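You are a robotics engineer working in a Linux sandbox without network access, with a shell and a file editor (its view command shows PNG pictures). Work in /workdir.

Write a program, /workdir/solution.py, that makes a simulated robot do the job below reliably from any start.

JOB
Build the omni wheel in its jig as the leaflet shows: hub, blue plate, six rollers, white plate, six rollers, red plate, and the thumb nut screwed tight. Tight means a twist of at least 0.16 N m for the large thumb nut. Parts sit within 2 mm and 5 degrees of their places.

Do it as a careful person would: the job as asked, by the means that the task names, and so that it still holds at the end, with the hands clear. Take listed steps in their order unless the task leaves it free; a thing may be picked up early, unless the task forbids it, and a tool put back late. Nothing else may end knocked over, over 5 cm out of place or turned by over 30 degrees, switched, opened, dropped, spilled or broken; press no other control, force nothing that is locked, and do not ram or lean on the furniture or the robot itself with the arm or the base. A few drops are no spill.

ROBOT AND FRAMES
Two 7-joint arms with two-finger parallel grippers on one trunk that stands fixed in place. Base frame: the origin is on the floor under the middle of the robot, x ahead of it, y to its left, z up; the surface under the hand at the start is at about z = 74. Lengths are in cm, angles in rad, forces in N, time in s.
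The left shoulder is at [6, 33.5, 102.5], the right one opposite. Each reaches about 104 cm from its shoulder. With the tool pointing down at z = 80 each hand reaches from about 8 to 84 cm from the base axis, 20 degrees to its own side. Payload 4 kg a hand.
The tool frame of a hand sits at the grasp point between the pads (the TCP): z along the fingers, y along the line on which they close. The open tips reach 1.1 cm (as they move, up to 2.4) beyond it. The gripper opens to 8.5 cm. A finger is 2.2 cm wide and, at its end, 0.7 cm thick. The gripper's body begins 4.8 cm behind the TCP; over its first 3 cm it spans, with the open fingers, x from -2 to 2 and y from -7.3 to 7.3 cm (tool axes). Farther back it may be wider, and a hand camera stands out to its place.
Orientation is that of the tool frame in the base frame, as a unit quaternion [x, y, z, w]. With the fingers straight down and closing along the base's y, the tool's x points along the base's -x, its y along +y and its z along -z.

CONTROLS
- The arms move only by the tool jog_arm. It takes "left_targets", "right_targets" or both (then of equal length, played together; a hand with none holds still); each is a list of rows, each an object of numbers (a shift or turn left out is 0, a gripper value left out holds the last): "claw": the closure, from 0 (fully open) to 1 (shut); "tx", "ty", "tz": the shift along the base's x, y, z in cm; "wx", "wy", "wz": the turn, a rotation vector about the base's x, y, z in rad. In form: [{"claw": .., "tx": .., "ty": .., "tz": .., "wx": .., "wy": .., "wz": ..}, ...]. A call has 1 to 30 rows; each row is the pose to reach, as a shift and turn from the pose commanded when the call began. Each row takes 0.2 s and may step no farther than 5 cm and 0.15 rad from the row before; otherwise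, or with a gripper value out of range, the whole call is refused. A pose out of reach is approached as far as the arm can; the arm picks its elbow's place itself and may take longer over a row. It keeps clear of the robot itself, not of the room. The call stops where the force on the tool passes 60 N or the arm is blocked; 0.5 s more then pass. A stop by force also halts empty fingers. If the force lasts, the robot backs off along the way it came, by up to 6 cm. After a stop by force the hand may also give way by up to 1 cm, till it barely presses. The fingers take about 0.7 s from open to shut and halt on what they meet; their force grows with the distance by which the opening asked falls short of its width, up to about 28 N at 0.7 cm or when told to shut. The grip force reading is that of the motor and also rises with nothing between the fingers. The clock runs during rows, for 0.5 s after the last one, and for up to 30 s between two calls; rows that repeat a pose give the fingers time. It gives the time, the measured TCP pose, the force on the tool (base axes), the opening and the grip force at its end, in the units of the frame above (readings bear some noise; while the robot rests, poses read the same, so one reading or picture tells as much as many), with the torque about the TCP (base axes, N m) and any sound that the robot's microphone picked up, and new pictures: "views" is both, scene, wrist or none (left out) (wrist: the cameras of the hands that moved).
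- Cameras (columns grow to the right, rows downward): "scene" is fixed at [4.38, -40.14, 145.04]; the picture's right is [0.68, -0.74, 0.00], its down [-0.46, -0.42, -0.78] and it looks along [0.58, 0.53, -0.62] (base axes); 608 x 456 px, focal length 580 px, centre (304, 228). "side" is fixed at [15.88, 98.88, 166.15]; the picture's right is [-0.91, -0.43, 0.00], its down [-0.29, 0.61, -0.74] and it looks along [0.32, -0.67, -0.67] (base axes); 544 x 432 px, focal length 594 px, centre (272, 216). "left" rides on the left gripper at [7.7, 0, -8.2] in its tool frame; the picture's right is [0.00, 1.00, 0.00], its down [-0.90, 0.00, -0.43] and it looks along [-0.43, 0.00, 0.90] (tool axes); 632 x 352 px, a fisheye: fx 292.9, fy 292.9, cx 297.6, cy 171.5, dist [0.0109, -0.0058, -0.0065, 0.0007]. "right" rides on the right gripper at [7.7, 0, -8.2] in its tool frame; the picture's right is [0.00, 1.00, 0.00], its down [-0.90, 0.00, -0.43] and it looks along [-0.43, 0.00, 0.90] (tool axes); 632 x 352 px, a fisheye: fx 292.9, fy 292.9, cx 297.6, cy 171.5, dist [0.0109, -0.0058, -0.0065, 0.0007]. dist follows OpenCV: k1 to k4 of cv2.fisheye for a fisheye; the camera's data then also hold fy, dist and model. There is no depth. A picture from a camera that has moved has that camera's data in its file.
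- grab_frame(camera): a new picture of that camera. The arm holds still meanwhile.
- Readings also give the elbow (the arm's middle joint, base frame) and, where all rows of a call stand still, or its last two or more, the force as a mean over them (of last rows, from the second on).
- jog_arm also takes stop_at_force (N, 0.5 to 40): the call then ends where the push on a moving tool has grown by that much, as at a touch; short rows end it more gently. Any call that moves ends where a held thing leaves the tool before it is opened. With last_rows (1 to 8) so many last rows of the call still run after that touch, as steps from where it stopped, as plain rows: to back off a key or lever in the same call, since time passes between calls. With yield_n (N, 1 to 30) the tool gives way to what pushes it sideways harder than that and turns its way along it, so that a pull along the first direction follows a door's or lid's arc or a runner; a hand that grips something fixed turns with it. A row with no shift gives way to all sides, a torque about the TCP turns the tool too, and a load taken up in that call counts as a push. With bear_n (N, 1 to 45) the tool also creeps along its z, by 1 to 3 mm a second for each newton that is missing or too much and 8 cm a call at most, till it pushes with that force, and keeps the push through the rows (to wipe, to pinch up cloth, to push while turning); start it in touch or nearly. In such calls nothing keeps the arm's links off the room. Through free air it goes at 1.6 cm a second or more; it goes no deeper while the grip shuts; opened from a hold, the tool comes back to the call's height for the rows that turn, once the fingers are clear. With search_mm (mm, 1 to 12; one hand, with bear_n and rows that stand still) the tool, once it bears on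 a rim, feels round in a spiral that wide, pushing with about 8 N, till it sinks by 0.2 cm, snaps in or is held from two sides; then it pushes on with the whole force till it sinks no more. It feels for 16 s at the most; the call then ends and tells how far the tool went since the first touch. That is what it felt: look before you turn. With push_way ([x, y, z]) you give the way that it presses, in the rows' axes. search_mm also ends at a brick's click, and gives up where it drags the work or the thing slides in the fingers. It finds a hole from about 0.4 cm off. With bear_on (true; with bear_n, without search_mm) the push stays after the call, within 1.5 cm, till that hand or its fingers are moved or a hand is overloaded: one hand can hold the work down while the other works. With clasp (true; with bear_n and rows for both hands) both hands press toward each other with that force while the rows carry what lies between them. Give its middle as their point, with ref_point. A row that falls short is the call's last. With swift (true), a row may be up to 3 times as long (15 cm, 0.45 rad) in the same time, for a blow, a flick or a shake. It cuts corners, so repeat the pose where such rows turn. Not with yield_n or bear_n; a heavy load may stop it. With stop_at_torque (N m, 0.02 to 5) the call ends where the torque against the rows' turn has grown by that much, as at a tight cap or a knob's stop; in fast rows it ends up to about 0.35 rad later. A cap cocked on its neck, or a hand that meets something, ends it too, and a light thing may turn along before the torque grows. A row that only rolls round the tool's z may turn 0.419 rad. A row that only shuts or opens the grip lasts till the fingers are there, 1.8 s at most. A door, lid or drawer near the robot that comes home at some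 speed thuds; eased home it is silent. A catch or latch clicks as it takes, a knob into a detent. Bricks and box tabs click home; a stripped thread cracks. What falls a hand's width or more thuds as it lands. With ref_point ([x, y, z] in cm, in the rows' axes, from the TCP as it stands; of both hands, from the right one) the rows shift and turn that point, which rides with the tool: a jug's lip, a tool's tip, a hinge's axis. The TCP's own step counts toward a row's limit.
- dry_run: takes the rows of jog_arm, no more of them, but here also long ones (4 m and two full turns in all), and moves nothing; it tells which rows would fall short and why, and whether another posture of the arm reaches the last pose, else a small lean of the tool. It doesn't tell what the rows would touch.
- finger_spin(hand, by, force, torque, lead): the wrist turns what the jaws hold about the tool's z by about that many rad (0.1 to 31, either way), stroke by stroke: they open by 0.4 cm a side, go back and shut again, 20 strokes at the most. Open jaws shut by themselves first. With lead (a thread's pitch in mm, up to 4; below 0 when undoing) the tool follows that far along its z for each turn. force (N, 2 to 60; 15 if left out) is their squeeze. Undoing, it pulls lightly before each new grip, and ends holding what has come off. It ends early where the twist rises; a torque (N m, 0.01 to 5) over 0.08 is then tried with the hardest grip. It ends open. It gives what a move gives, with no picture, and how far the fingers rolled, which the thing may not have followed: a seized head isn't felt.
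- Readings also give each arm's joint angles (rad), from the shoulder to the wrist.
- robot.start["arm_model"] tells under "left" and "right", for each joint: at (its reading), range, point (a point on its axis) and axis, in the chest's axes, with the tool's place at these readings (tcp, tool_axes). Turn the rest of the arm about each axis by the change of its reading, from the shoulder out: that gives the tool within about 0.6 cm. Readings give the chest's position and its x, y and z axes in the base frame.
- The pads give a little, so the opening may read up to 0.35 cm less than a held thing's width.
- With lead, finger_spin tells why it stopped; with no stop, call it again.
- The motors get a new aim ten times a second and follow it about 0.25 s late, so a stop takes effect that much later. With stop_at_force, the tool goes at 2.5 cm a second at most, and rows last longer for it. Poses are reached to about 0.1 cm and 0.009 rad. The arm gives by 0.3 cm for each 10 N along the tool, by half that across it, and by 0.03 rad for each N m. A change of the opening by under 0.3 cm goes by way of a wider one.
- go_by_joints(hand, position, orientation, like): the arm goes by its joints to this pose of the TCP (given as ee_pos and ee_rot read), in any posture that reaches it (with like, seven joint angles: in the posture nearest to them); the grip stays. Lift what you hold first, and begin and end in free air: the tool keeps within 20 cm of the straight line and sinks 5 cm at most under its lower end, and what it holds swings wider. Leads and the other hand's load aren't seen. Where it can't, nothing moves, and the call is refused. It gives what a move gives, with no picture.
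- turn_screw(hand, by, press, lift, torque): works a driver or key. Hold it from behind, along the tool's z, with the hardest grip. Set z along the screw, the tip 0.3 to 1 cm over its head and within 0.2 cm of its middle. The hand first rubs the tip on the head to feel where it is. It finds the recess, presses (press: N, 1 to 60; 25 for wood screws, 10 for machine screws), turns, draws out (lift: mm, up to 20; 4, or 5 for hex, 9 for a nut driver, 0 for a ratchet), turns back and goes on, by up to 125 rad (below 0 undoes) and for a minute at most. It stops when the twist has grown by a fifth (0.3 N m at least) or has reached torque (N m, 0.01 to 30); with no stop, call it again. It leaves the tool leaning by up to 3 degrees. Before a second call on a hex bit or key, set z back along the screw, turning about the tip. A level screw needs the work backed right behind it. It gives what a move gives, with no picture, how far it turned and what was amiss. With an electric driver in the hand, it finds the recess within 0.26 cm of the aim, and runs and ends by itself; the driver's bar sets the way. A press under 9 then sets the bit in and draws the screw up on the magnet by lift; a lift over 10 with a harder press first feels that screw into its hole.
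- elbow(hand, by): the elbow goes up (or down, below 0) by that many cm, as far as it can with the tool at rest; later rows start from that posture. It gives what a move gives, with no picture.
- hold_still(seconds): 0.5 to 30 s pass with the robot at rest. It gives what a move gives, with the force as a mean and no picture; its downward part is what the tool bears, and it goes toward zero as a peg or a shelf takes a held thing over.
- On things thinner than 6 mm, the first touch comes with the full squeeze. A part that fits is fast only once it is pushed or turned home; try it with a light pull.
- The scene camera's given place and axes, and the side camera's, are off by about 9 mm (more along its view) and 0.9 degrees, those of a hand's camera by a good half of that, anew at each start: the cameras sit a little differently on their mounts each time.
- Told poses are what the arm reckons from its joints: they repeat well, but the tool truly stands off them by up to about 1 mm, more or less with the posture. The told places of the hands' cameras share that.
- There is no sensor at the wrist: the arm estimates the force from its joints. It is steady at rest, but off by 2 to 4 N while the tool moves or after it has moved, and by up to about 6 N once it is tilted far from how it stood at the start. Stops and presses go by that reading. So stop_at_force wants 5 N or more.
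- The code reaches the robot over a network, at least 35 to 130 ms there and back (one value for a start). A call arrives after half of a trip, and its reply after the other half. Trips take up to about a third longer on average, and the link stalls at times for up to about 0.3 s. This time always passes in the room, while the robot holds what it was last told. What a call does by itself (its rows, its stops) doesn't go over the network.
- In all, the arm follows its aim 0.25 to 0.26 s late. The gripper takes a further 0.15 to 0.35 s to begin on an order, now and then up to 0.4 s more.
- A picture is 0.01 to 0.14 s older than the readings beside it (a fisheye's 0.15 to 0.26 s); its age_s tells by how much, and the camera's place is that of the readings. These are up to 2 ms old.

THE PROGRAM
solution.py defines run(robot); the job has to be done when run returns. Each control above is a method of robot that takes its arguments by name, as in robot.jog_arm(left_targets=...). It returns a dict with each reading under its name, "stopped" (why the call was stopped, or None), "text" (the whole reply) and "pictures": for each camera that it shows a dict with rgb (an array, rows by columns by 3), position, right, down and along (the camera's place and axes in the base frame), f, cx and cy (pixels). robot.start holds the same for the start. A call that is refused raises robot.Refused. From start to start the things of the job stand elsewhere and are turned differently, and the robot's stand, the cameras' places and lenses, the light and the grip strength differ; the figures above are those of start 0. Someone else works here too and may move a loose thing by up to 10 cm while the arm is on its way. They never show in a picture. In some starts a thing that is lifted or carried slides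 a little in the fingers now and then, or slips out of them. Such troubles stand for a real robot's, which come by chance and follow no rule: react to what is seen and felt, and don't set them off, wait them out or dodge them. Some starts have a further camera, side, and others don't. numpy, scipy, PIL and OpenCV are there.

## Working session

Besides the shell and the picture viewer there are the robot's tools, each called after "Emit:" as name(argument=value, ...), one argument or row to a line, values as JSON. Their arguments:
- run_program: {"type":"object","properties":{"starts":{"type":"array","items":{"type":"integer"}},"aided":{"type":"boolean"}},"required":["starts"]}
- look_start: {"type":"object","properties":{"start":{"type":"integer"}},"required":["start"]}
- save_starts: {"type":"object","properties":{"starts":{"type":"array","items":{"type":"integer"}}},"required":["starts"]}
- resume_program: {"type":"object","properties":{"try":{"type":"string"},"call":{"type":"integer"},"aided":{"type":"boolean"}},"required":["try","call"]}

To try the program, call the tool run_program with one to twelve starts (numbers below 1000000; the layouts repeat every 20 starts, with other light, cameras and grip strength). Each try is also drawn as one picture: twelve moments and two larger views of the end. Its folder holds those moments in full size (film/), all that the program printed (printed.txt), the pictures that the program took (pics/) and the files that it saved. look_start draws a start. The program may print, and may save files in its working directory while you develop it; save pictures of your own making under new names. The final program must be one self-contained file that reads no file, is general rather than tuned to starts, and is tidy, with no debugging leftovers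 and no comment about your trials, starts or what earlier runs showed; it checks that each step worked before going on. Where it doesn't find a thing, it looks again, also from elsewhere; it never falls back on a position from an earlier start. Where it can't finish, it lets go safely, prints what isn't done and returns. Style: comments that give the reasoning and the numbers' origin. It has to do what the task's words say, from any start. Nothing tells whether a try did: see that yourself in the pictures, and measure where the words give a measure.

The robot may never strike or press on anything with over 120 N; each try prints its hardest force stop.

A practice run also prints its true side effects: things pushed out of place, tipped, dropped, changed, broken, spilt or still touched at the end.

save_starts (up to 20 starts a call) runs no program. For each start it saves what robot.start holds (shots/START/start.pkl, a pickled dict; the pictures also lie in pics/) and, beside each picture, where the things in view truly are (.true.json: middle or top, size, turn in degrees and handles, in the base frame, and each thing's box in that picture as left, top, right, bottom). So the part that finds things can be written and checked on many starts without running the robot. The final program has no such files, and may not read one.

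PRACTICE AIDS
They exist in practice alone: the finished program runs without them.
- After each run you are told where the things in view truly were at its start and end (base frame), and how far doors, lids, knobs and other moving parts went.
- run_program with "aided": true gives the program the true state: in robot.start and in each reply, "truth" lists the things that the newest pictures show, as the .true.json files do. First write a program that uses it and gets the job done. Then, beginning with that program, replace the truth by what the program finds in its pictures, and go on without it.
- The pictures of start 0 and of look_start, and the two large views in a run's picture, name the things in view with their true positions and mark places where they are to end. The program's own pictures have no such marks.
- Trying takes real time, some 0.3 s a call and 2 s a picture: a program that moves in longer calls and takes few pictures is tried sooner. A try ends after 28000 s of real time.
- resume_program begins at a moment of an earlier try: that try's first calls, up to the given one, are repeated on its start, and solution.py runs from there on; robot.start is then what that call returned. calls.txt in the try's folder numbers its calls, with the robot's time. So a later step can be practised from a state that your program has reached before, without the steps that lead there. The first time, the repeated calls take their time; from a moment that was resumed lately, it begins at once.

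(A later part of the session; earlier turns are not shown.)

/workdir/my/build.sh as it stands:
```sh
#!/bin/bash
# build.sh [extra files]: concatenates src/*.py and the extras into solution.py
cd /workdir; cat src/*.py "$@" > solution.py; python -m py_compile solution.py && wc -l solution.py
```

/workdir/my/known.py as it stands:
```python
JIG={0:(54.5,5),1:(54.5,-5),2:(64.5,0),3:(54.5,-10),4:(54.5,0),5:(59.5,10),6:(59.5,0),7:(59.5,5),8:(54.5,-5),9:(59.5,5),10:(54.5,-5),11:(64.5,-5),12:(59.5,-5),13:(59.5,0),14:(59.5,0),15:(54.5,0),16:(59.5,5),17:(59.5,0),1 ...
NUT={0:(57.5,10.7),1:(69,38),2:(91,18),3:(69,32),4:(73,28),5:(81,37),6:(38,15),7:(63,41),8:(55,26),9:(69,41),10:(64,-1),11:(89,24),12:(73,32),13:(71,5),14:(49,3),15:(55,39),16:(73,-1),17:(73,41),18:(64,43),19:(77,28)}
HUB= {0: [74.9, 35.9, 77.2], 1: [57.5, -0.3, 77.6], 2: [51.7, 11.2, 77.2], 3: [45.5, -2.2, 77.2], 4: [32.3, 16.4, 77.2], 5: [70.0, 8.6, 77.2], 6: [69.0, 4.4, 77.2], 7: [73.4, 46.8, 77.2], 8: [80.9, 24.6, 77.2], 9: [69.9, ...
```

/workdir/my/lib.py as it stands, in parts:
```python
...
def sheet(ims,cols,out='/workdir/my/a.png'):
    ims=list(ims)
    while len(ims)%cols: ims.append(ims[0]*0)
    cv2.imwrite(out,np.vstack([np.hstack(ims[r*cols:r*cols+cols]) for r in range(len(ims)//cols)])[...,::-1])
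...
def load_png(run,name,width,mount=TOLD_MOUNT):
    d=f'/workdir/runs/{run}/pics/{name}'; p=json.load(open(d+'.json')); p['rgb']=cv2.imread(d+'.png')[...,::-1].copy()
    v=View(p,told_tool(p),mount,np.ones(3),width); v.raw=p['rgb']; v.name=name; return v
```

```bash
cd /workdir/my; grep -v settle ../runs/034_start210/log.txt | cut -c1-150
```

```text
[0] == ['thumb nut'] 0s
[6] spot_fallen thumb nut True 0.85 (62.73,-3.01,73.83) y180.0 t179.1 
[6] check thumb nut False 0.85 (-58.7,-60.6,-84.0)mm(172.0,50.0,0.0)  twist-2.2
[6] == ['thumb nut'] 1380s
[10] refine thumb nut 0.86 (62.67,-3.03,74.00) y-180.0 t179.0 
[10] grip left lean0 roll4.0 hold(-0.01,0.00,2.54)
[12] width 3.17
[12] == ['thumb nut'] 1397s
[15]    > jog_arm stopped in row 12 (left hand): FORCE
[17] aside (36.29,-5.10,80.60) y179.9 t1.2
[17] == ['thumb nut'] 1410s
[23] refine thumb nut 0.89 (36.39,-5.10,73.90) y179.9 t178.9 
[23] grip right lean50 roll0.4 hold(-1.14,0.00,2.59)
[25] width 3.17
[25] == ['thumb nut'] 1434s
[27]    > jog_arm stopped in row 13 (right hand): FORCE
[29] aside (33.89,-0.54,79.76) y-60.1 t41.2
[29] == ['thumb nut'] 1446s
[33] refine thumb nut 0.68 (36.44,-5.05,75.50) y-49.1 t89.7 
[33] grip right lean14 roll1.2 hold(-0.44,0.00,1.73)
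[35] width 3.11
[35] == ['thumb nut'] 1468s
[37]    > jog_arm stopped in row 13 (right hand): FORCE
[39] aside (34.53,-1.56,79.69) y-60.1 t41.1
[39] == ['thumb nut'] 1479s
[44] refine thumb nut 0.49 (36.15,-4.43,75.27) y120.1 t29.8 
[44] !! thumb nut: it is not where it was
[44] == ['thumb nut'] 1489s
[50] spot_fallen thumb nut True 0.72 (35.99,-4.17,75.16) y80.2 t1.2 
[50] check thumb nut False 0.72 (0.4,185.5,-70.7)mm(0.9,0.8,-7.4)  twist-2.2
[50] == ['thumb nut'] 1503s
[54] refine thumb nut 0.96 (36.08,-4.14,75.30) y80.2 t0.6 
[54] grip right lean0 roll0.4 hold(-0.00,0.00,1.39)
[56] width 3.20
[56] == ['thumb nut'] 1517s
[59] held 0.86 (0.0,-0.0,-0.5) (0.1,-0.9,0.0)  base 0.94
[64] insert True (0.5,0.8,-0.7) lean1
[67] check thumb nut True 0.96 (0.3,0.0,-0.9)mm(-0.5,-1.6,-0.0)  twist-3.1
[67] == ['tightening'] 1539s
[70]    > finger_spin fingers rolled: 12.008 strokes: 5
[72] refine thumb nut 0.94 (54.44,-5.00,81.95) y86.7 t0.5 
[72] check thumb nut True 0.94 (0.6,0.5,-3.1)mm(0.4,0.3,0.0)  twist-3.1
[74]    > finger_spin fingers rolled: 12.008 strokes: 5
[76] refine thumb nut 0.90 (54.43,-5.00,81.67) y86.7 t0.8 
[76] check thumb nut True 0.90 (0.6,0.6,-5.9)mm(0.7,0.4,0.0)  twist-3.1
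[78]    > finger_spin fingers rolled: 5.463 strokes: 4 stopped: the twist at the wrist rose to the torque asked for
[80] refine thumb nut 0.85 (54.47,-4.98,81.55) y86.7 t0.7 
[80] check thumb nut True 0.85 (0.8,0.2,-7.1)mm(0.5,0.4,0.0)  twist-3.1
[82]    > finger_spin fingers rolled: 0.157 strokes: 2 stopped: the twist at the wrist rose to the torque asked for
[84] refine thumb nut 0.85 (54.46,-5.02,81.50) y86.7 t1.4 
[84] check thumb nut True 0.85 (0.4,0.3,-7.6)mm(0.9,1.1,0.0)  twist-3.1
[85] !! Not done: straightening
[85] cpu 35.36 pics 22
```

```bash
cd /workdir; my/build.sh; awk 'length>120' solution.py; grep -n -i -E 'pickle|open\(.+[\"'"'"']|truth|debug|log\(' solution.py | head; rm -rf src_035; cp -r src src_035; cp solution.py final_candidate_3.py; cd my; timeout 400 python mock.py 0 10 11 18
```

```text
1817 solution.py
618:    lights = [np.log(np.clip(cv2.GaussianBlur(view.rgb.max(axis=2), (0, 0), 1.5), 30, 120)) for view in views]
703:    return np.log(np.clip(rgb[..., 2], 60, 230))
707:    return -np.log(np.clip(rgb.max(axis=-1), 50, 130))
0 531s calls195 pics70 cpu31 aside0/t0
10 543s calls196 pics72 cpu38 hub:l29 aside70/t0 hub:r0 blue plate:r0
11 536s calls197 pics70 cpu28 hub:r11 blue plate:r0 thumb nut:l29 aside29/t0
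18 532s calls196 pics70 cpu29 thumb nut:l20 aside23/t0
```

Emit:
run_program(
  starts=[140,141,142,143,144,145,146,147,148,149],
)

```text
start 140: the program ran to its end; ended at 753 s after 336 calls; force stops 0; side effects: none; picture: runs/035_start140/film.png
truly, at the start (base frame, cm): hex hub middle [74.9, 35.9, 77.2], turned -11.0 degrees; lower plate middle [44.9, 26.3, 76.5], turned -83.0 degrees; roller middle [64.3, -25.9, 76.2], turned 157.0 degrees; roller middle [60.0, -24.1, 76.2], turned 157.0 degrees; roller middle [55.8, -22.2, 76.2], turned 157.0 degrees; roller middle [51.6, -20.4, 76.2], turned 157.0 degrees; roller middle [66.6, -20.4, 76.2], turned 157.0 degrees; roller middle [62.4, -18.5, 76.2], turned 157.0 degrees; middle plate middle [43.3, 39.8, 77.2], turned -83.0 degrees; roller middle [58.2, -16.7, 76.2], turned 157.0 degrees; roller middle [54.0, -14.9, 76.2], turned 157.0 degrees; roller middle [69.0, -14.9, 76.2], turned 157.0 degrees; roller middle [64.8, -13.0, 76.2], turned 157.0 degrees; roller middle [60.6, -11.2, 76.2], turned 157.0 degrees; roller middle [56.3, -9.4, 76.2], turned 157.0 degrees; upper plate middle [57.8, 27.8, 76.4], turned -83.0 degrees
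truly, at the end (base frame, cm): hex hub middle [54.5, 5.0, 77.7], turned -29.0 degrees; lower plate middle [54.5, 5.0, 76.3], turned -90.0 degrees; roller middle [50.1, 2.4, 76.5], turned -150.0 degrees; roller middle [58.9, 7.6, 76.5], turned -149.0 degrees; roller middle [59.0, 2.4, 76.5], turned 150.0 degrees; roller middle [50.1, 7.6, 76.5], turned -29.0 degrees; roller middle [54.5, 10.1, 76.5], turned -90.0 degrees; roller middle [54.6, -0.1, 76.5], turned -90.0 degrees; middle plate middle [54.5, 5.0, 78.0], turned -90.0 degrees; roller middle [49.4, 4.9, 78.9], turned -180.0 degrees; roller middle [59.7, 5.0, 78.9], turned -180.0 degrees; roller middle [57.1, 0.5, 78.9], turned 120.0 degrees; roller middle [51.9, 9.4, 78.9], turned 120.0 degrees; roller middle [57.1, 9.5, 78.9], turned -121.0 degrees; roller middle [52.0, 0.5, 78.9], turned -120.0 degrees; upper plate middle [54.5, 5.0, 79.6], turned -90.0 degrees
The wheel is built and its nut is tight.

start 141: the program ran to its end; ended at 729 s after 344 calls; force stops 0; side effects: none; picture: runs/035_start141/film.png
truly, at the start (base frame, cm): hex hub middle [57.5, -0.3, 77.6], turned -144.0 degrees; lower plate middle [53.0, 12.6, 76.5], turned -91.0 degrees; roller middle [68.8, -31.5, 76.2], turned -170.0 degrees; roller middle [64.3, -32.3, 76.2], turned -170.0 degrees; roller middle [59.8, -33.1, 76.2], turned -170.0 degrees; roller middle [55.2, -33.9, 76.2], turned -170.0 degrees; roller middle [67.7, -25.6, 76.2], turned -170.0 degrees; roller middle [63.2, -26.4, 76.2], turned -170.0 degrees; middle plate middle [53.2, 26.2, 77.2], turned -91.0 degrees; roller middle [58.7, -27.2, 76.2], turned -170.0 degrees; roller middle [54.2, -28.0, 76.2], turned -170.0 degrees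; roller middle [66.7, -19.7, 76.2], turned -170.0 degrees; roller middle [62.2, -20.5, 76.2], turned -170.0 degrees; roller middle [57.6, -21.3, 76.2], turned -170.0 degrees; roller middle [53.1, -22.1, 76.2], turned -170.0 degrees; upper plate middle [66.0, 12.5, 76.4], turned -91.0 degrees
truly, at the end (base frame, cm): hex hub middle [54.5, -5.0, 77.7], turned -150.0 degrees; lower plate middle [54.5, -5.0, 76.3], turned -90.0 degrees; roller middle [50.1, -7.5, 76.5], turned -150.0 degrees; roller middle [59.0, -2.5, 76.5], turned -151.0 degrees; roller middle [54.6, 0.2, 76.5], turned -91.0 degrees; roller middle [54.5, -10.1, 76.5], turned -90.0 degrees; roller middle [58.9, -7.5, 76.5], turned -30.0 degrees; roller middle [50.0, -2.4, 76.5], turned 150.0 degrees; middle plate middle [54.5, -5.0, 78.0], turned -90.0 degrees; roller middle [57.1, -0.5, 78.9], turned -120.0 degrees; roller middle [52.0, -9.4, 78.9], turned -120.0 degrees; roller middle [59.7, -5.0, 78.9], turned 179.0 degrees; roller middle [49.4, -4.9, 78.9], turned 180.0 degrees; roller middle [57.1, -9.4, 78.9], turned -60.0 degrees; roller middle [52.0, -0.5, 78.9], turned 120.0 degrees; upper plate middle [54.5, -5.0, 79.6], turned -90.0 degrees
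The wheel is built and its nut is tight.

start 142: the program ran to its end; ended at 747 s after 346 calls; force stops 0; side effects: none; picture: runs/035_start142/film.png
truly, at the start (base frame, cm): hex hub middle [51.7, 11.2, 77.2], turned 145.0 degrees; lower plate middle [62.8, 17.7, 76.5], turned -90.0 degrees; roller middle [60.3, -29.1, 76.2], turned 145.0 degrees; roller middle [56.6, -26.4, 76.2], turned 145.0 degrees; roller middle [52.8, -23.7, 76.2], turned 145.0 degrees; roller middle [49.1, -21.1, 76.2], turned 145.0 degrees; roller middle [63.8, -24.2, 76.2], turned 145.0 degrees; roller middle [60.1, -21.5, 76.2], turned 145.0 degrees; middle plate middle [62.8, 31.3, 77.2], turned -90.0 degrees; roller middle [56.3, -18.8, 76.2], turned 145.0 degrees; roller middle [52.6, -16.2, 76.2], turned 145.0 degrees; roller middle [67.3, -19.3, 76.2], turned 145.0 degrees; roller middle [63.5, -16.6, 76.2], turned 145.0 degrees; roller middle [59.8, -14.0, 76.2], turned 145.0 degrees; roller middle [56.0, -11.3, 76.2], turned 145.0 degrees; upper plate middle [75.8, 17.7, 76.4], turned -90.0 degrees
truly, at the end (base frame, cm): hex hub middle [64.5, 0.0, 77.7], turned 150.0 degrees; lower plate middle [64.5, 0.0, 76.3], turned -90.0 degrees; roller middle [69.0, -2.6, 76.5], turned 150.0 degrees; roller middle [60.0, 2.5, 76.5], turned 150.0 degrees; roller middle [60.1, -2.6, 76.5], turned -150.0 degrees; roller middle [64.5, -5.2, 76.5], turned 91.0 degrees; roller middle [64.5, 5.2, 76.5], turned 90.0 degrees; roller middle [69.0, 2.6, 76.5], turned -150.0 degrees; middle plate middle [64.5, 0.0, 78.0], turned -90.0 degrees; roller middle [59.4, 0.0, 78.9], turned 180.0 degrees; roller middle [67.1, -4.5, 78.9], turned 120.0 degrees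; roller middle [62.0, 4.4, 78.9], turned 120.0 degrees; roller middle [62.0, -4.4, 78.9], turned -120.0 degrees; roller middle [69.7, 0.0, 78.9], turned -180.0 degrees; roller middle [67.0, 4.5, 78.9], turned -119.0 degrees; upper plate middle [64.5, 0.0, 79.6], turned -90.0 degrees
The wheel is built and its nut is tight.

start 143: the program ran to its end; ended at 741 s after 366 calls; force stops 0; side effects: none; picture: runs/035_start143/film.png
truly, at the start (base frame, cm): hex hub middle [45.5, -2.2, 77.2], turned -88.0 degrees; lower plate middle [54.5, 8.4, 76.5], turned -90.0 degrees; roller middle [55.5, -35.8, 76.2], turned -156.0 degrees; roller middle [51.3, -37.7, 76.2], turned -156.0 degrees; roller middle [47.1, -39.5, 76.2], turned -156.0 degrees; roller middle [42.9, -41.4, 76.2], turned -156.0 degrees; roller middle [53.1, -30.3, 76.2], turned -156.0 degrees; roller middle [48.8, -32.2, 76.2], turned -156.0 degrees; middle plate middle [54.5, 22.0, 77.2], turned -90.0 degrees; roller middle [44.6, -34.1, 76.2], turned -156.0 degrees; roller middle [40.4, -35.9, 76.2], turned -156.0 degrees; roller middle [50.6, -24.8, 76.2], turned -156.0 degrees; roller middle [46.4, -26.7, 76.2], turned -156.0 degrees; roller middle [42.2, -28.6, 76.2], turned -156.0 degrees; roller middle [38.0, -30.4, 76.2], turned -156.0 degrees; upper plate middle [67.5, 8.3, 76.4], turned -90.0 degrees
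truly, at the end (base frame, cm): hex hub middle [54.5, -10.0, 77.7], turned -90.0 degrees; lower plate middle [54.5, -10.0, 76.3], turned -89.0 degrees; roller middle [50.0, -12.6, 76.5], turned -149.0 degrees; roller middle [58.9, -7.4, 76.5], turned 31.0 degrees; roller middle [54.5, -4.8, 76.5], turned -90.0 degrees; roller middle [54.6, -15.2, 76.5], turned -89.0 degrees; roller middle [59.0, -12.5, 76.5], turned -29.0 degrees; roller middle [50.0, -7.5, 76.5], turned -29.0 degrees; middle plate middle [54.5, -10.0, 78.0], turned -90.0 degrees; roller middle [57.0, -5.5, 78.9], turned -120.0 degrees; roller middle [52.0, -14.5, 78.9], turned 60.0 degrees; roller middle [59.6, -10.0, 78.9], turned 180.0 degrees; roller middle [49.3, -10.0, 78.9], turned -179.0 degrees; roller middle [57.1, -14.4, 78.9], turned -60.0 degrees; roller middle [51.9, -5.5, 78.9], turned 120.0 degrees; upper plate middle [54.5, -10.0, 79.6], turned -90.0 degrees
The wheel is built and its nut is tight.

start 144: the program ran to its end; ended at 781 s after 382 calls; force stops 0; side effects: none; picture: runs/035_start144/film.png
truly, at the start (base frame, cm): hex hub middle [32.3, 16.4, 77.2], turned 34.0 degrees; lower plate middle [52.8, 17.7, 76.5], turned -90.0 degrees; roller middle [63.9, -26.3, 76.2], turned -171.0 degrees; roller middle [59.4, -27.1, 76.2], turned -171.0 degrees; roller middle [54.9, -27.8, 76.2], turned -171.0 degrees; roller middle [50.3, -28.6, 76.2], turned -171.0 degrees; roller middle [63.0, -20.4, 76.2], turned -171.0 degrees; roller middle [58.4, -21.2, 76.2], turned -171.0 degrees; middle plate middle [52.8, 31.3, 77.2], turned -90.0 degrees; roller middle [53.9, -21.9, 76.2], turned -171.0 degrees; roller middle [49.4, -22.6, 76.2],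 turned -171.0 degrees; roller middle [62.0, -14.5, 76.2], turned -171.0 degrees; roller middle [57.5, -15.2, 76.2], turned -171.0 degrees; roller middle [52.9, -16.0, 76.2], turned -171.0 degrees; roller middle [48.4, -16.7, 76.2], turned -171.0 degrees; upper plate middle [65.8, 17.7, 76.4], turned -90.0 degrees
truly, at the end (base frame, cm): hex hub middle [54.5, 0.0, 77.7], turned 31.0 degrees; lower plate middle [54.5, 0.0, 76.3], turned -90.0 degrees; roller middle [58.9, 2.6, 76.5], turned -150.0 degrees; roller middle [50.1, -2.6, 76.5], turned -150.0 degrees; roller middle [54.5, 5.1, 76.5], turned -90.0 degrees; roller middle [54.5, -5.1, 76.5], turned -90.0 degrees; roller middle [58.9, -2.6, 76.5], turned -30.0 degrees; roller middle [50.0, 2.5, 76.5], turned 150.0 degrees; middle plate middle [54.5, 0.0, 78.0], turned -90.0 degrees; roller middle [57.0, 4.5, 78.9], turned -120.0 degrees; roller middle [59.6, 0.0, 78.9], turned -180.0 degrees; roller middle [49.3, -0.1, 78.9], turned 0.0 degrees; roller middle [52.0, -4.5, 78.9], turned -120.0 degrees; roller middle [57.1, -4.4, 78.9], turned 120.0 degrees; roller middle [51.9, 4.4, 78.9], turned 121.0 degrees; upper plate middle [54.5, 0.0, 79.6], turned -90.0 degrees
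The wheel is built and its nut is tight.

start 145: the program ran to its end; ended at 1214 s after 479 calls; force stops 0; side effects: none; picture: runs/035_start145/film.png
truly, at the start (base frame, cm): hex hub middle [70.0, 8.5, 77.2], turned 63.0 degrees; lower plate middle [49.8, 29.4, 76.5], turned -92.0 degrees; roller middle [61.2, -18.0, 76.2], turned -168.0 degrees; roller middle [56.7, -19.0, 76.2], turned -168.0 degrees; roller middle [52.2, -20.0, 76.2], turned -168.0 degrees; roller middle [47.7, -20.9, 76.2], turned -168.0 degrees; roller middle [59.9, -12.1, 76.2], turned -168.0 degrees; roller middle [55.4, -13.1, 76.2], turned -168.0 degrees; middle plate middle [50.2, 43.0, 77.2], turned -92.0 degrees; roller middle [50.9, -14.1, 76.2], turned -168.0 degrees; roller middle [46.4, -15.1, 76.2], turned -168.0 degrees; roller middle [58.6, -6.3, 76.2], turned -168.0 degrees; roller middle [54.1, -7.3, 76.2], turned -168.0 degrees; roller middle [49.6, -8.2, 76.2], turned -168.0 degrees; roller middle [45.1, -9.2, 76.2], turned -168.0 degrees; upper plate middle [62.8, 29.0, 76.4], turned -92.0 degrees
truly, at the end (base frame, cm): hex hub middle [59.5, 10.0, 77.7], turned 31.0 degrees; lower plate middle [59.5, 10.0, 76.3], turned -90.0 degrees; roller middle [55.1, 7.4, 76.5], turned -150.0 degrees; roller middle [59.6, 4.9, 76.5], turned -90.0 degrees; roller middle [64.0, 7.5, 76.5], turned 150.0 degrees; roller middle [55.1, 12.6, 76.5], turned 151.0 degrees; roller middle [64.0, 12.6, 76.5], turned 31.0 degrees; roller middle [59.5, 15.1, 76.5], turned -90.0 degrees; middle plate middle [59.5, 10.0, 78.0], turned -150.0 degrees; roller middle [54.4, 10.0, 78.9], turned -180.0 degrees; roller middle [57.0, 5.6, 78.9], turned -120.0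 degrees; roller middle [62.2, 5.5, 78.9], turned 120.0 degrees; roller middle [57.0, 14.4, 78.9], turned 120.0 degrees; roller middle [62.1, 14.5, 78.9], turned -120.0 degrees; roller middle [64.7, 10.0, 78.9], turned -180.0 degrees; upper plate middle [59.5, 10.0, 79.6], turned -90.0 degrees
hub: it is not where it was
hub: it slipped out of the fingers
blue plate: it is not where it was
blue plate: the grip missed
roller 6: it does not show in its seat
white plate: the grip missed
The wheel is built and its nut is tight.

start 146: the program ran to its end; ended at 775 s after 361 calls; force stops 0; side effects: none; picture: runs/035_start146/film.png
truly, at the start (base frame, cm): hex hub middle [69.0, 4.4, 77.2], turned 100.0 degrees; lower plate middle [59.0, 18.1, 76.5], turned -91.0 degrees; roller middle [57.9, -28.5, 76.2], turned 179.0 degrees; roller middle [53.3, -28.3, 76.2], turned 179.0 degrees; roller middle [48.7, -28.2, 76.2], turned 179.0 degrees; roller middle [44.1, -28.1, 76.2], turned 179.0 degrees; roller middle [58.0, -22.5, 76.2], turned 179.0 degrees; roller middle [53.4, -22.3, 76.2], turned 179.0 degrees; middle plate middle [59.3, 31.7, 77.2], turned -91.0 degrees; roller middle [48.8, -22.2, 76.2], turned 179.0 degrees; roller middle [44.2, -22.1, 76.2], turned 179.0 degrees; roller middle [58.2, -16.5, 76.2], turned 179.0 degrees; roller middle [53.6, -16.3, 76.2], turned 179.0 degrees; roller middle [49.0, -16.2, 76.2], turned 179.0 degrees; roller middle [44.4, -16.1, 76.2], turned 179.0 degrees; upper plate middle [72.0, 17.8, 76.4], turned -91.0 degrees
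truly, at the end (base frame, cm): hex hub middle [59.5, 0.1, 77.7], turned 90.0 degrees; lower plate middle [59.5, 0.1, 76.3], turned -90.0 degrees; roller middle [55.1, -2.5, 76.5], turned -150.0 degrees; roller middle [64.0, 2.6, 76.5], turned -151.0 degrees; roller middle [64.0, -2.5, 76.5], turned 150.0 degrees; roller middle [55.1, 2.6, 76.5], turned 149.0 degrees; roller middle [59.5, 5.2, 76.5], turned -90.0 degrees; roller middle [59.5, -5.1, 76.5], turned -89.0 degrees; middle plate middle [59.5, 0.0, 78.0], turned -90.0 degrees; roller middle [64.7, 0.0, 78.9], turned 179.0 degrees; roller middle [54.4, 0.1, 78.9], turned 180.0 degrees; roller middle [62.1, 4.5, 78.9], turned -121.0 degrees; roller middle [56.9, -4.5, 78.9], turned 60.0 degrees; roller middle [62.1, -4.5, 78.9], turned 119.0 degrees; roller middle [57.0, 4.5, 78.9], turned 121.0 degrees; upper plate middle [59.5, 0.0, 79.6], turned -90.0 degrees
blue plate: it slipped out of the fingers
The wheel is built and its nut is tight.

start 147: the program ran to its end; ended at 737 s after 346 calls; force stops 0; side effects: none; picture: runs/035_start147/film.png
truly, at the start (base frame, cm): hex hub middle [73.3, 46.8, 77.2], turned -26.0 degrees; lower plate middle [48.7, 25.1, 76.5], turned -73.0 degrees; roller middle [53.9, -23.2, 76.2], turned 156.0 degrees; roller middle [49.7, -21.4, 76.2], turned 156.0 degrees; roller middle [45.5, -19.5, 76.2], turned 156.0 degrees; roller middle [41.3, -17.6, 76.2], turned 156.0 degrees; roller middle [56.3, -17.7, 76.2], turned 156.0 degrees; roller middle [52.1, -15.9, 76.2], turned 156.0 degrees; middle plate middle [44.8, 38.2, 77.2], turned -73.0 degrees; roller middle [47.9, -14.0, 76.2], turned 156.0 degrees; roller middle [43.7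, -12.2, 76.2], turned 156.0 degrees; roller middle [58.8, -12.3, 76.2], turned 156.0 degrees; roller middle [54.6, -10.4, 76.2], turned 156.0 degrees; roller middle [50.4, -8.5, 76.2], turned 156.0 degrees; roller middle [46.1, -6.7, 76.2], turned 156.0 degrees; upper plate middle [61.2, 28.9, 76.4], turned -73.0 degrees
truly, at the end (base frame, cm): hex hub middle [59.5, 5.0, 77.7], turned -89.0 degrees; lower plate middle [59.5, 5.0, 76.3], turned -90.0 degrees; roller middle [64.0, 2.4, 76.5], turned 150.0 degrees; roller middle [55.0, 7.6, 76.5], turned 150.0 degrees; roller middle [55.0, 2.5, 76.5], turned -150.0 degrees; roller middle [64.0, 7.6, 76.5], turned -150.0 degrees; roller middle [59.5, -0.1, 76.5], turned -90.0 degrees; roller middle [59.5, 10.2, 76.5], turned -90.0 degrees; middle plate middle [59.5, 5.0, 78.0], turned -90.0 degrees; roller middle [54.3, 5.0, 78.9], turned 0.0 degrees; roller middle [64.7, 5.0, 78.9], turned 180.0 degrees; roller middle [62.1, 0.5, 78.9], turned 120.0 degrees; roller middle [56.9, 9.4, 78.9], turned 120.0 degrees; roller middle [62.1, 9.5, 78.9], turned 59.0 degrees; roller middle [56.9, 0.6, 78.9], turned -119.0 degrees; upper plate middle [59.5, 5.0, 79.6], turned -90.0 degrees
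The wheel is built and its nut is tight.

start 148: the program ran to its end; ended at 785 s after 351 calls; force stops 0; side effects: none; picture: runs/035_start148/film.png
truly, at the start (base frame, cm): hex hub middle [80.9, 24.6, 77.2], turned -71.0 degrees; lower plate middle [41.0, 11.2, 76.5], turned -86.0 degrees; roller middle [66.2, -33.4, 76.2], turned -164.0 degrees; roller middle [61.8, -34.6, 76.2], turned -164.0 degrees; roller middle [57.3, -35.9, 76.2], turned -164.0 degrees; roller middle [52.9, -37.1, 76.2], turned -164.0 degrees; roller middle [64.6, -27.6, 76.2], turned -164.0 degrees; roller middle [60.2, -28.8, 76.2], turned -164.0 degrees; middle plate middle [40.1, 24.8, 77.2], turned -86.0 degrees; roller middle [55.7, -30.1, 76.2], turned -164.0 degrees; roller middle [51.3, -31.3, 76.2], turned -164.0 degrees; roller middle [63.0, -21.8, 76.2], turned -164.0 degrees; roller middle [58.5, -23.1, 76.2], turned -164.0 degrees; roller middle [54.1, -24.3, 76.2], turned -164.0 degrees; roller middle [49.7, -25.5, 76.2], turned -164.0 degrees; upper plate middle [54.0, 12.0, 76.4], turned -86.0 degrees
truly, at the end (base frame, cm): hex hub middle [54.5, -5.0, 77.7], turned -90.0 degrees; lower plate middle [54.5, -5.0, 76.3], turned -90.0 degrees; roller middle [59.0, -2.4, 76.5], turned -150.0 degrees; roller middle [50.0, -7.6, 76.5], turned -150.0 degrees; roller middle [54.5, 0.1, 76.5], turned -90.0 degrees; roller middle [54.5, -10.2, 76.5], turned -90.0 degrees; roller middle [59.0, -7.6, 76.5], turned 150.0 degrees; roller middle [50.1, -2.5, 76.5], turned 150.0 degrees; middle plate middle [54.5, -5.0, 78.0], turned -90.0 degrees; roller middle [57.1, -0.6, 78.9], turned -120.0 degrees; roller middle [52.0, -9.5, 78.9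], turned 60.0 degrees; roller middle [59.7, -5.0, 78.9], turned -180.0 degrees; roller middle [49.4, -5.0, 78.9], turned 0.0 degrees; roller middle [57.1, -9.4, 78.9], turned 120.0 degrees; roller middle [51.9, -0.6, 78.9], turned 120.0 degrees; upper plate middle [54.5, -5.0, 79.6], turned -90.0 degrees
The wheel is built and its nut is tight.

start 149: the program ran to its end; ended at 770 s after 343 calls; force stops 0; side effects: none; picture: runs/035_start149/film.png
truly, at the start (base frame, cm): hex hub middle [69.9, 7.8, 77.2], turned 58.0 degrees; lower plate middle [52.2, 22.7, 76.5], turned -91.0 degrees; roller middle [63.2, -21.6, 76.2], turned -167.0 degrees; roller middle [58.7, -22.7, 76.2], turned -167.0 degrees; roller middle [54.2, -23.7, 76.2], turned -167.0 degrees; roller middle [49.8, -24.7, 76.2], turned -167.0 degrees; roller middle [61.9, -15.8, 76.2], turned -167.0 degrees; roller middle [57.4, -16.8, 76.2], turned -167.0 degrees; middle plate middle [52.4, 36.3, 77.2], turned -91.0 degrees; roller middle [52.9, -17.9, 76.2], turned -167.0 degrees; roller middle [48.4, -18.9, 76.2], turned -167.0 degrees; roller middle [60.5, -10.0, 76.2], turned -167.0 degrees; roller middle [56.1, -11.0, 76.2], turned -167.0 degrees; roller middle [51.6, -12.0, 76.2], turned -167.0 degrees; roller middle [47.1, -13.0, 76.2], turned -167.0 degrees; upper plate middle [65.2, 22.5, 76.4], turned -91.0 degrees
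truly, at the end (base frame, cm): hex hub middle [59.5, 5.0, 77.7], turned 30.0 degrees; lower plate middle [59.5, 5.0, 76.3], turned -90.0 degrees; roller middle [64.0, 7.6, 76.5], turned -150.0 degrees; roller middle [55.1, 2.4, 76.5], turned -149.0 degrees; roller middle [59.5, 10.1, 76.5], turned -90.0 degrees; roller middle [59.6, -0.1, 76.5], turned -90.0 degrees; roller middle [64.0, 2.5, 76.5], turned -30.0 degrees; roller middle [55.1, 7.6, 76.5], turned 150.0 degrees; middle plate middle [59.5, 5.0, 78.0], turned -90.0 degrees; roller middle [64.7, 5.0, 78.9], turned 180.0 degrees; roller middle [62.2, 9.5, 78.9], turned -120.0 degrees; roller middle [54.4, 5.0, 78.9], turned 179.0 degrees; roller middle [57.0, 0.6, 78.9], turned -120.0 degrees; roller middle [62.1, 0.5, 78.9], turned 120.0 degrees; roller middle [57.0, 9.4, 78.9], turned 120.0 degrees; upper plate middle [59.5, 5.0, 79.6], turned -90.0 degrees
The wheel is built and its nut is tight.
```

```bash
cd /workdir; cat my/ends.py; python my/ends.py 035
```

```text
import sys,glob,cv2,numpy as np
run=sys.argv[1]
tiles=[]
for d in sorted(glob.glob(f'/workdir/runs/{run}_start*')):
    p=sorted(glob.glob(d+'/pics/*.png'))[-1]
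    im=cv2.imread(p)[20:330,140:460].copy()
    cv2.putText(im,d.split('start')[-1],(4,18),0,0.6,(0,255,255),2)
    tiles.append(im)
while len(tiles)%5: tiles.append(tiles[0]*0)
cv2.imwrite('/workdir/my/a.png',np.vstack([np.hstack(tiles[i:i+5]) for i in range(0,len(tiles),5)]))
```

View /workdir/my/a.png

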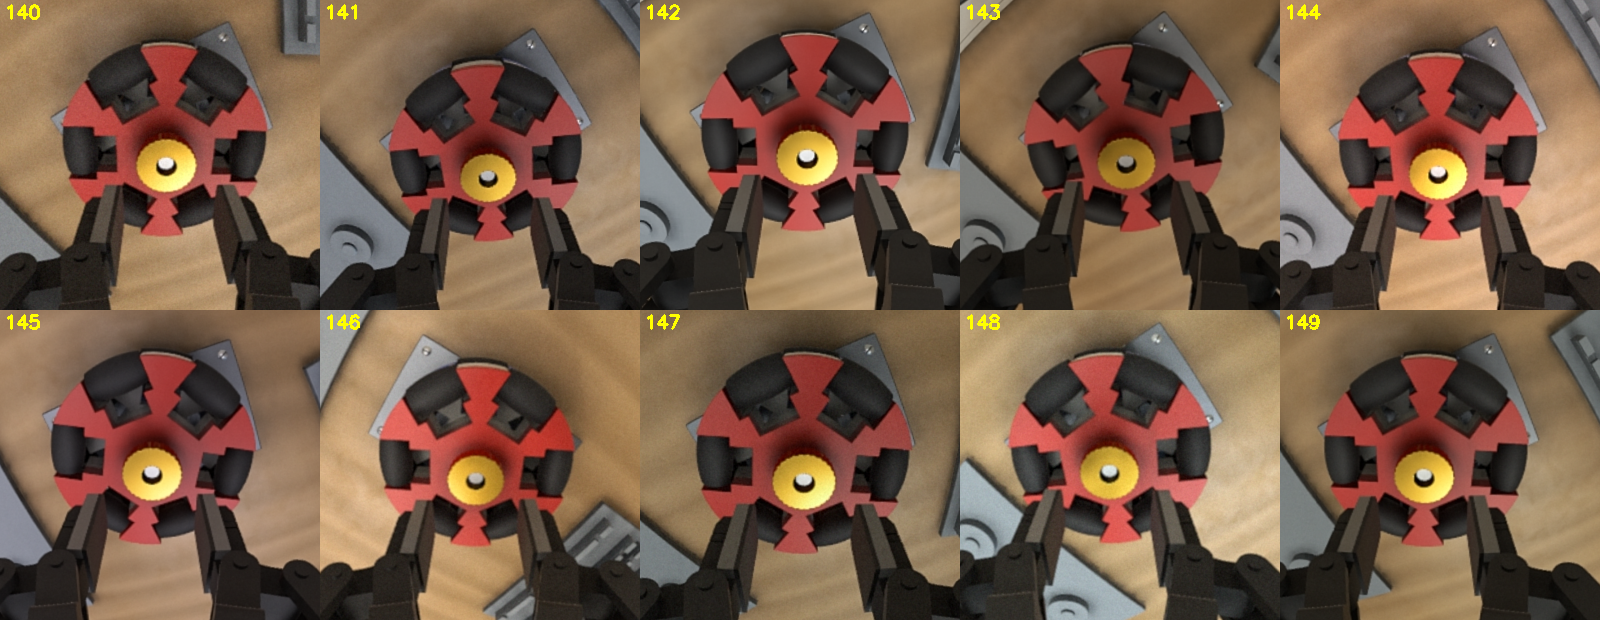

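View /workdir/runs/035_start145/film.png

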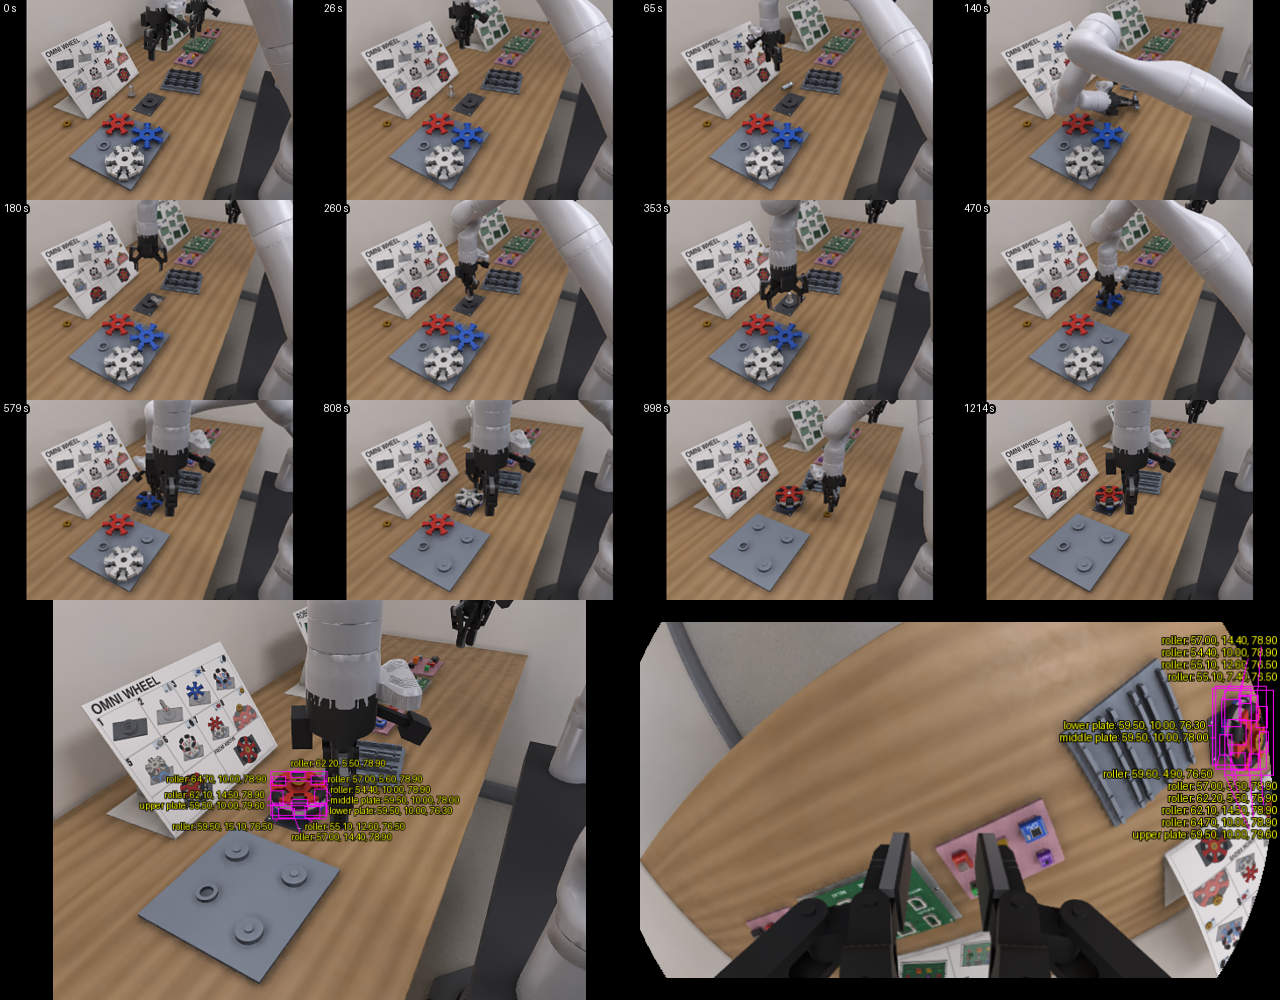

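```bash
cd /workdir; ls runs/035_start145/pics/*.png | sed -n '1,16p' | xargs -n1 basename | tr '\n' ' '; sed -n '14,24p' runs/035_start145/calls.txt | tr '\n' ';'; cd my; python - <<'E'
from lib import *
import glob
ps=[p for p in sorted(glob.glob('../runs/035_start145/pics/*.png')) if not p.split('/')[-1].startswith('000')][5:11]; ims=[]
for p in ps:
    n=p.split('/')[-1][:-4]; v=load_png('035_start145',n,8); im=v.raw.copy(); cv2.putText(im,n+' tool '+str(v.tool[:3,3].round(0)),(5,20),0,.6,(255,255,0),2); ims.append(im)
sheet(ims,2)
E
```

```text
000_left.png 000_right.png 000_scene.png 000_side.png 005_right.png 007_right.png 010_right.png 013_left.png 016_left.png 019_left.png 021_left.png 024_left.png 026_left.png 029_left.png 032_left.png 035_left.png 14 26.3 s jog_arm;15 26.4 s grab_frame;16 29.8 s jog_arm;17 29.9 s grab_frame;18 48.4 s jog_arm;19 48.4 s grab_frame;20 50.3 s jog_arm;21 50.3 s grab_frame;22 54.4 s jog_arm;23 54.5 s grab_frame;24 59.6 s jog_arm;
```

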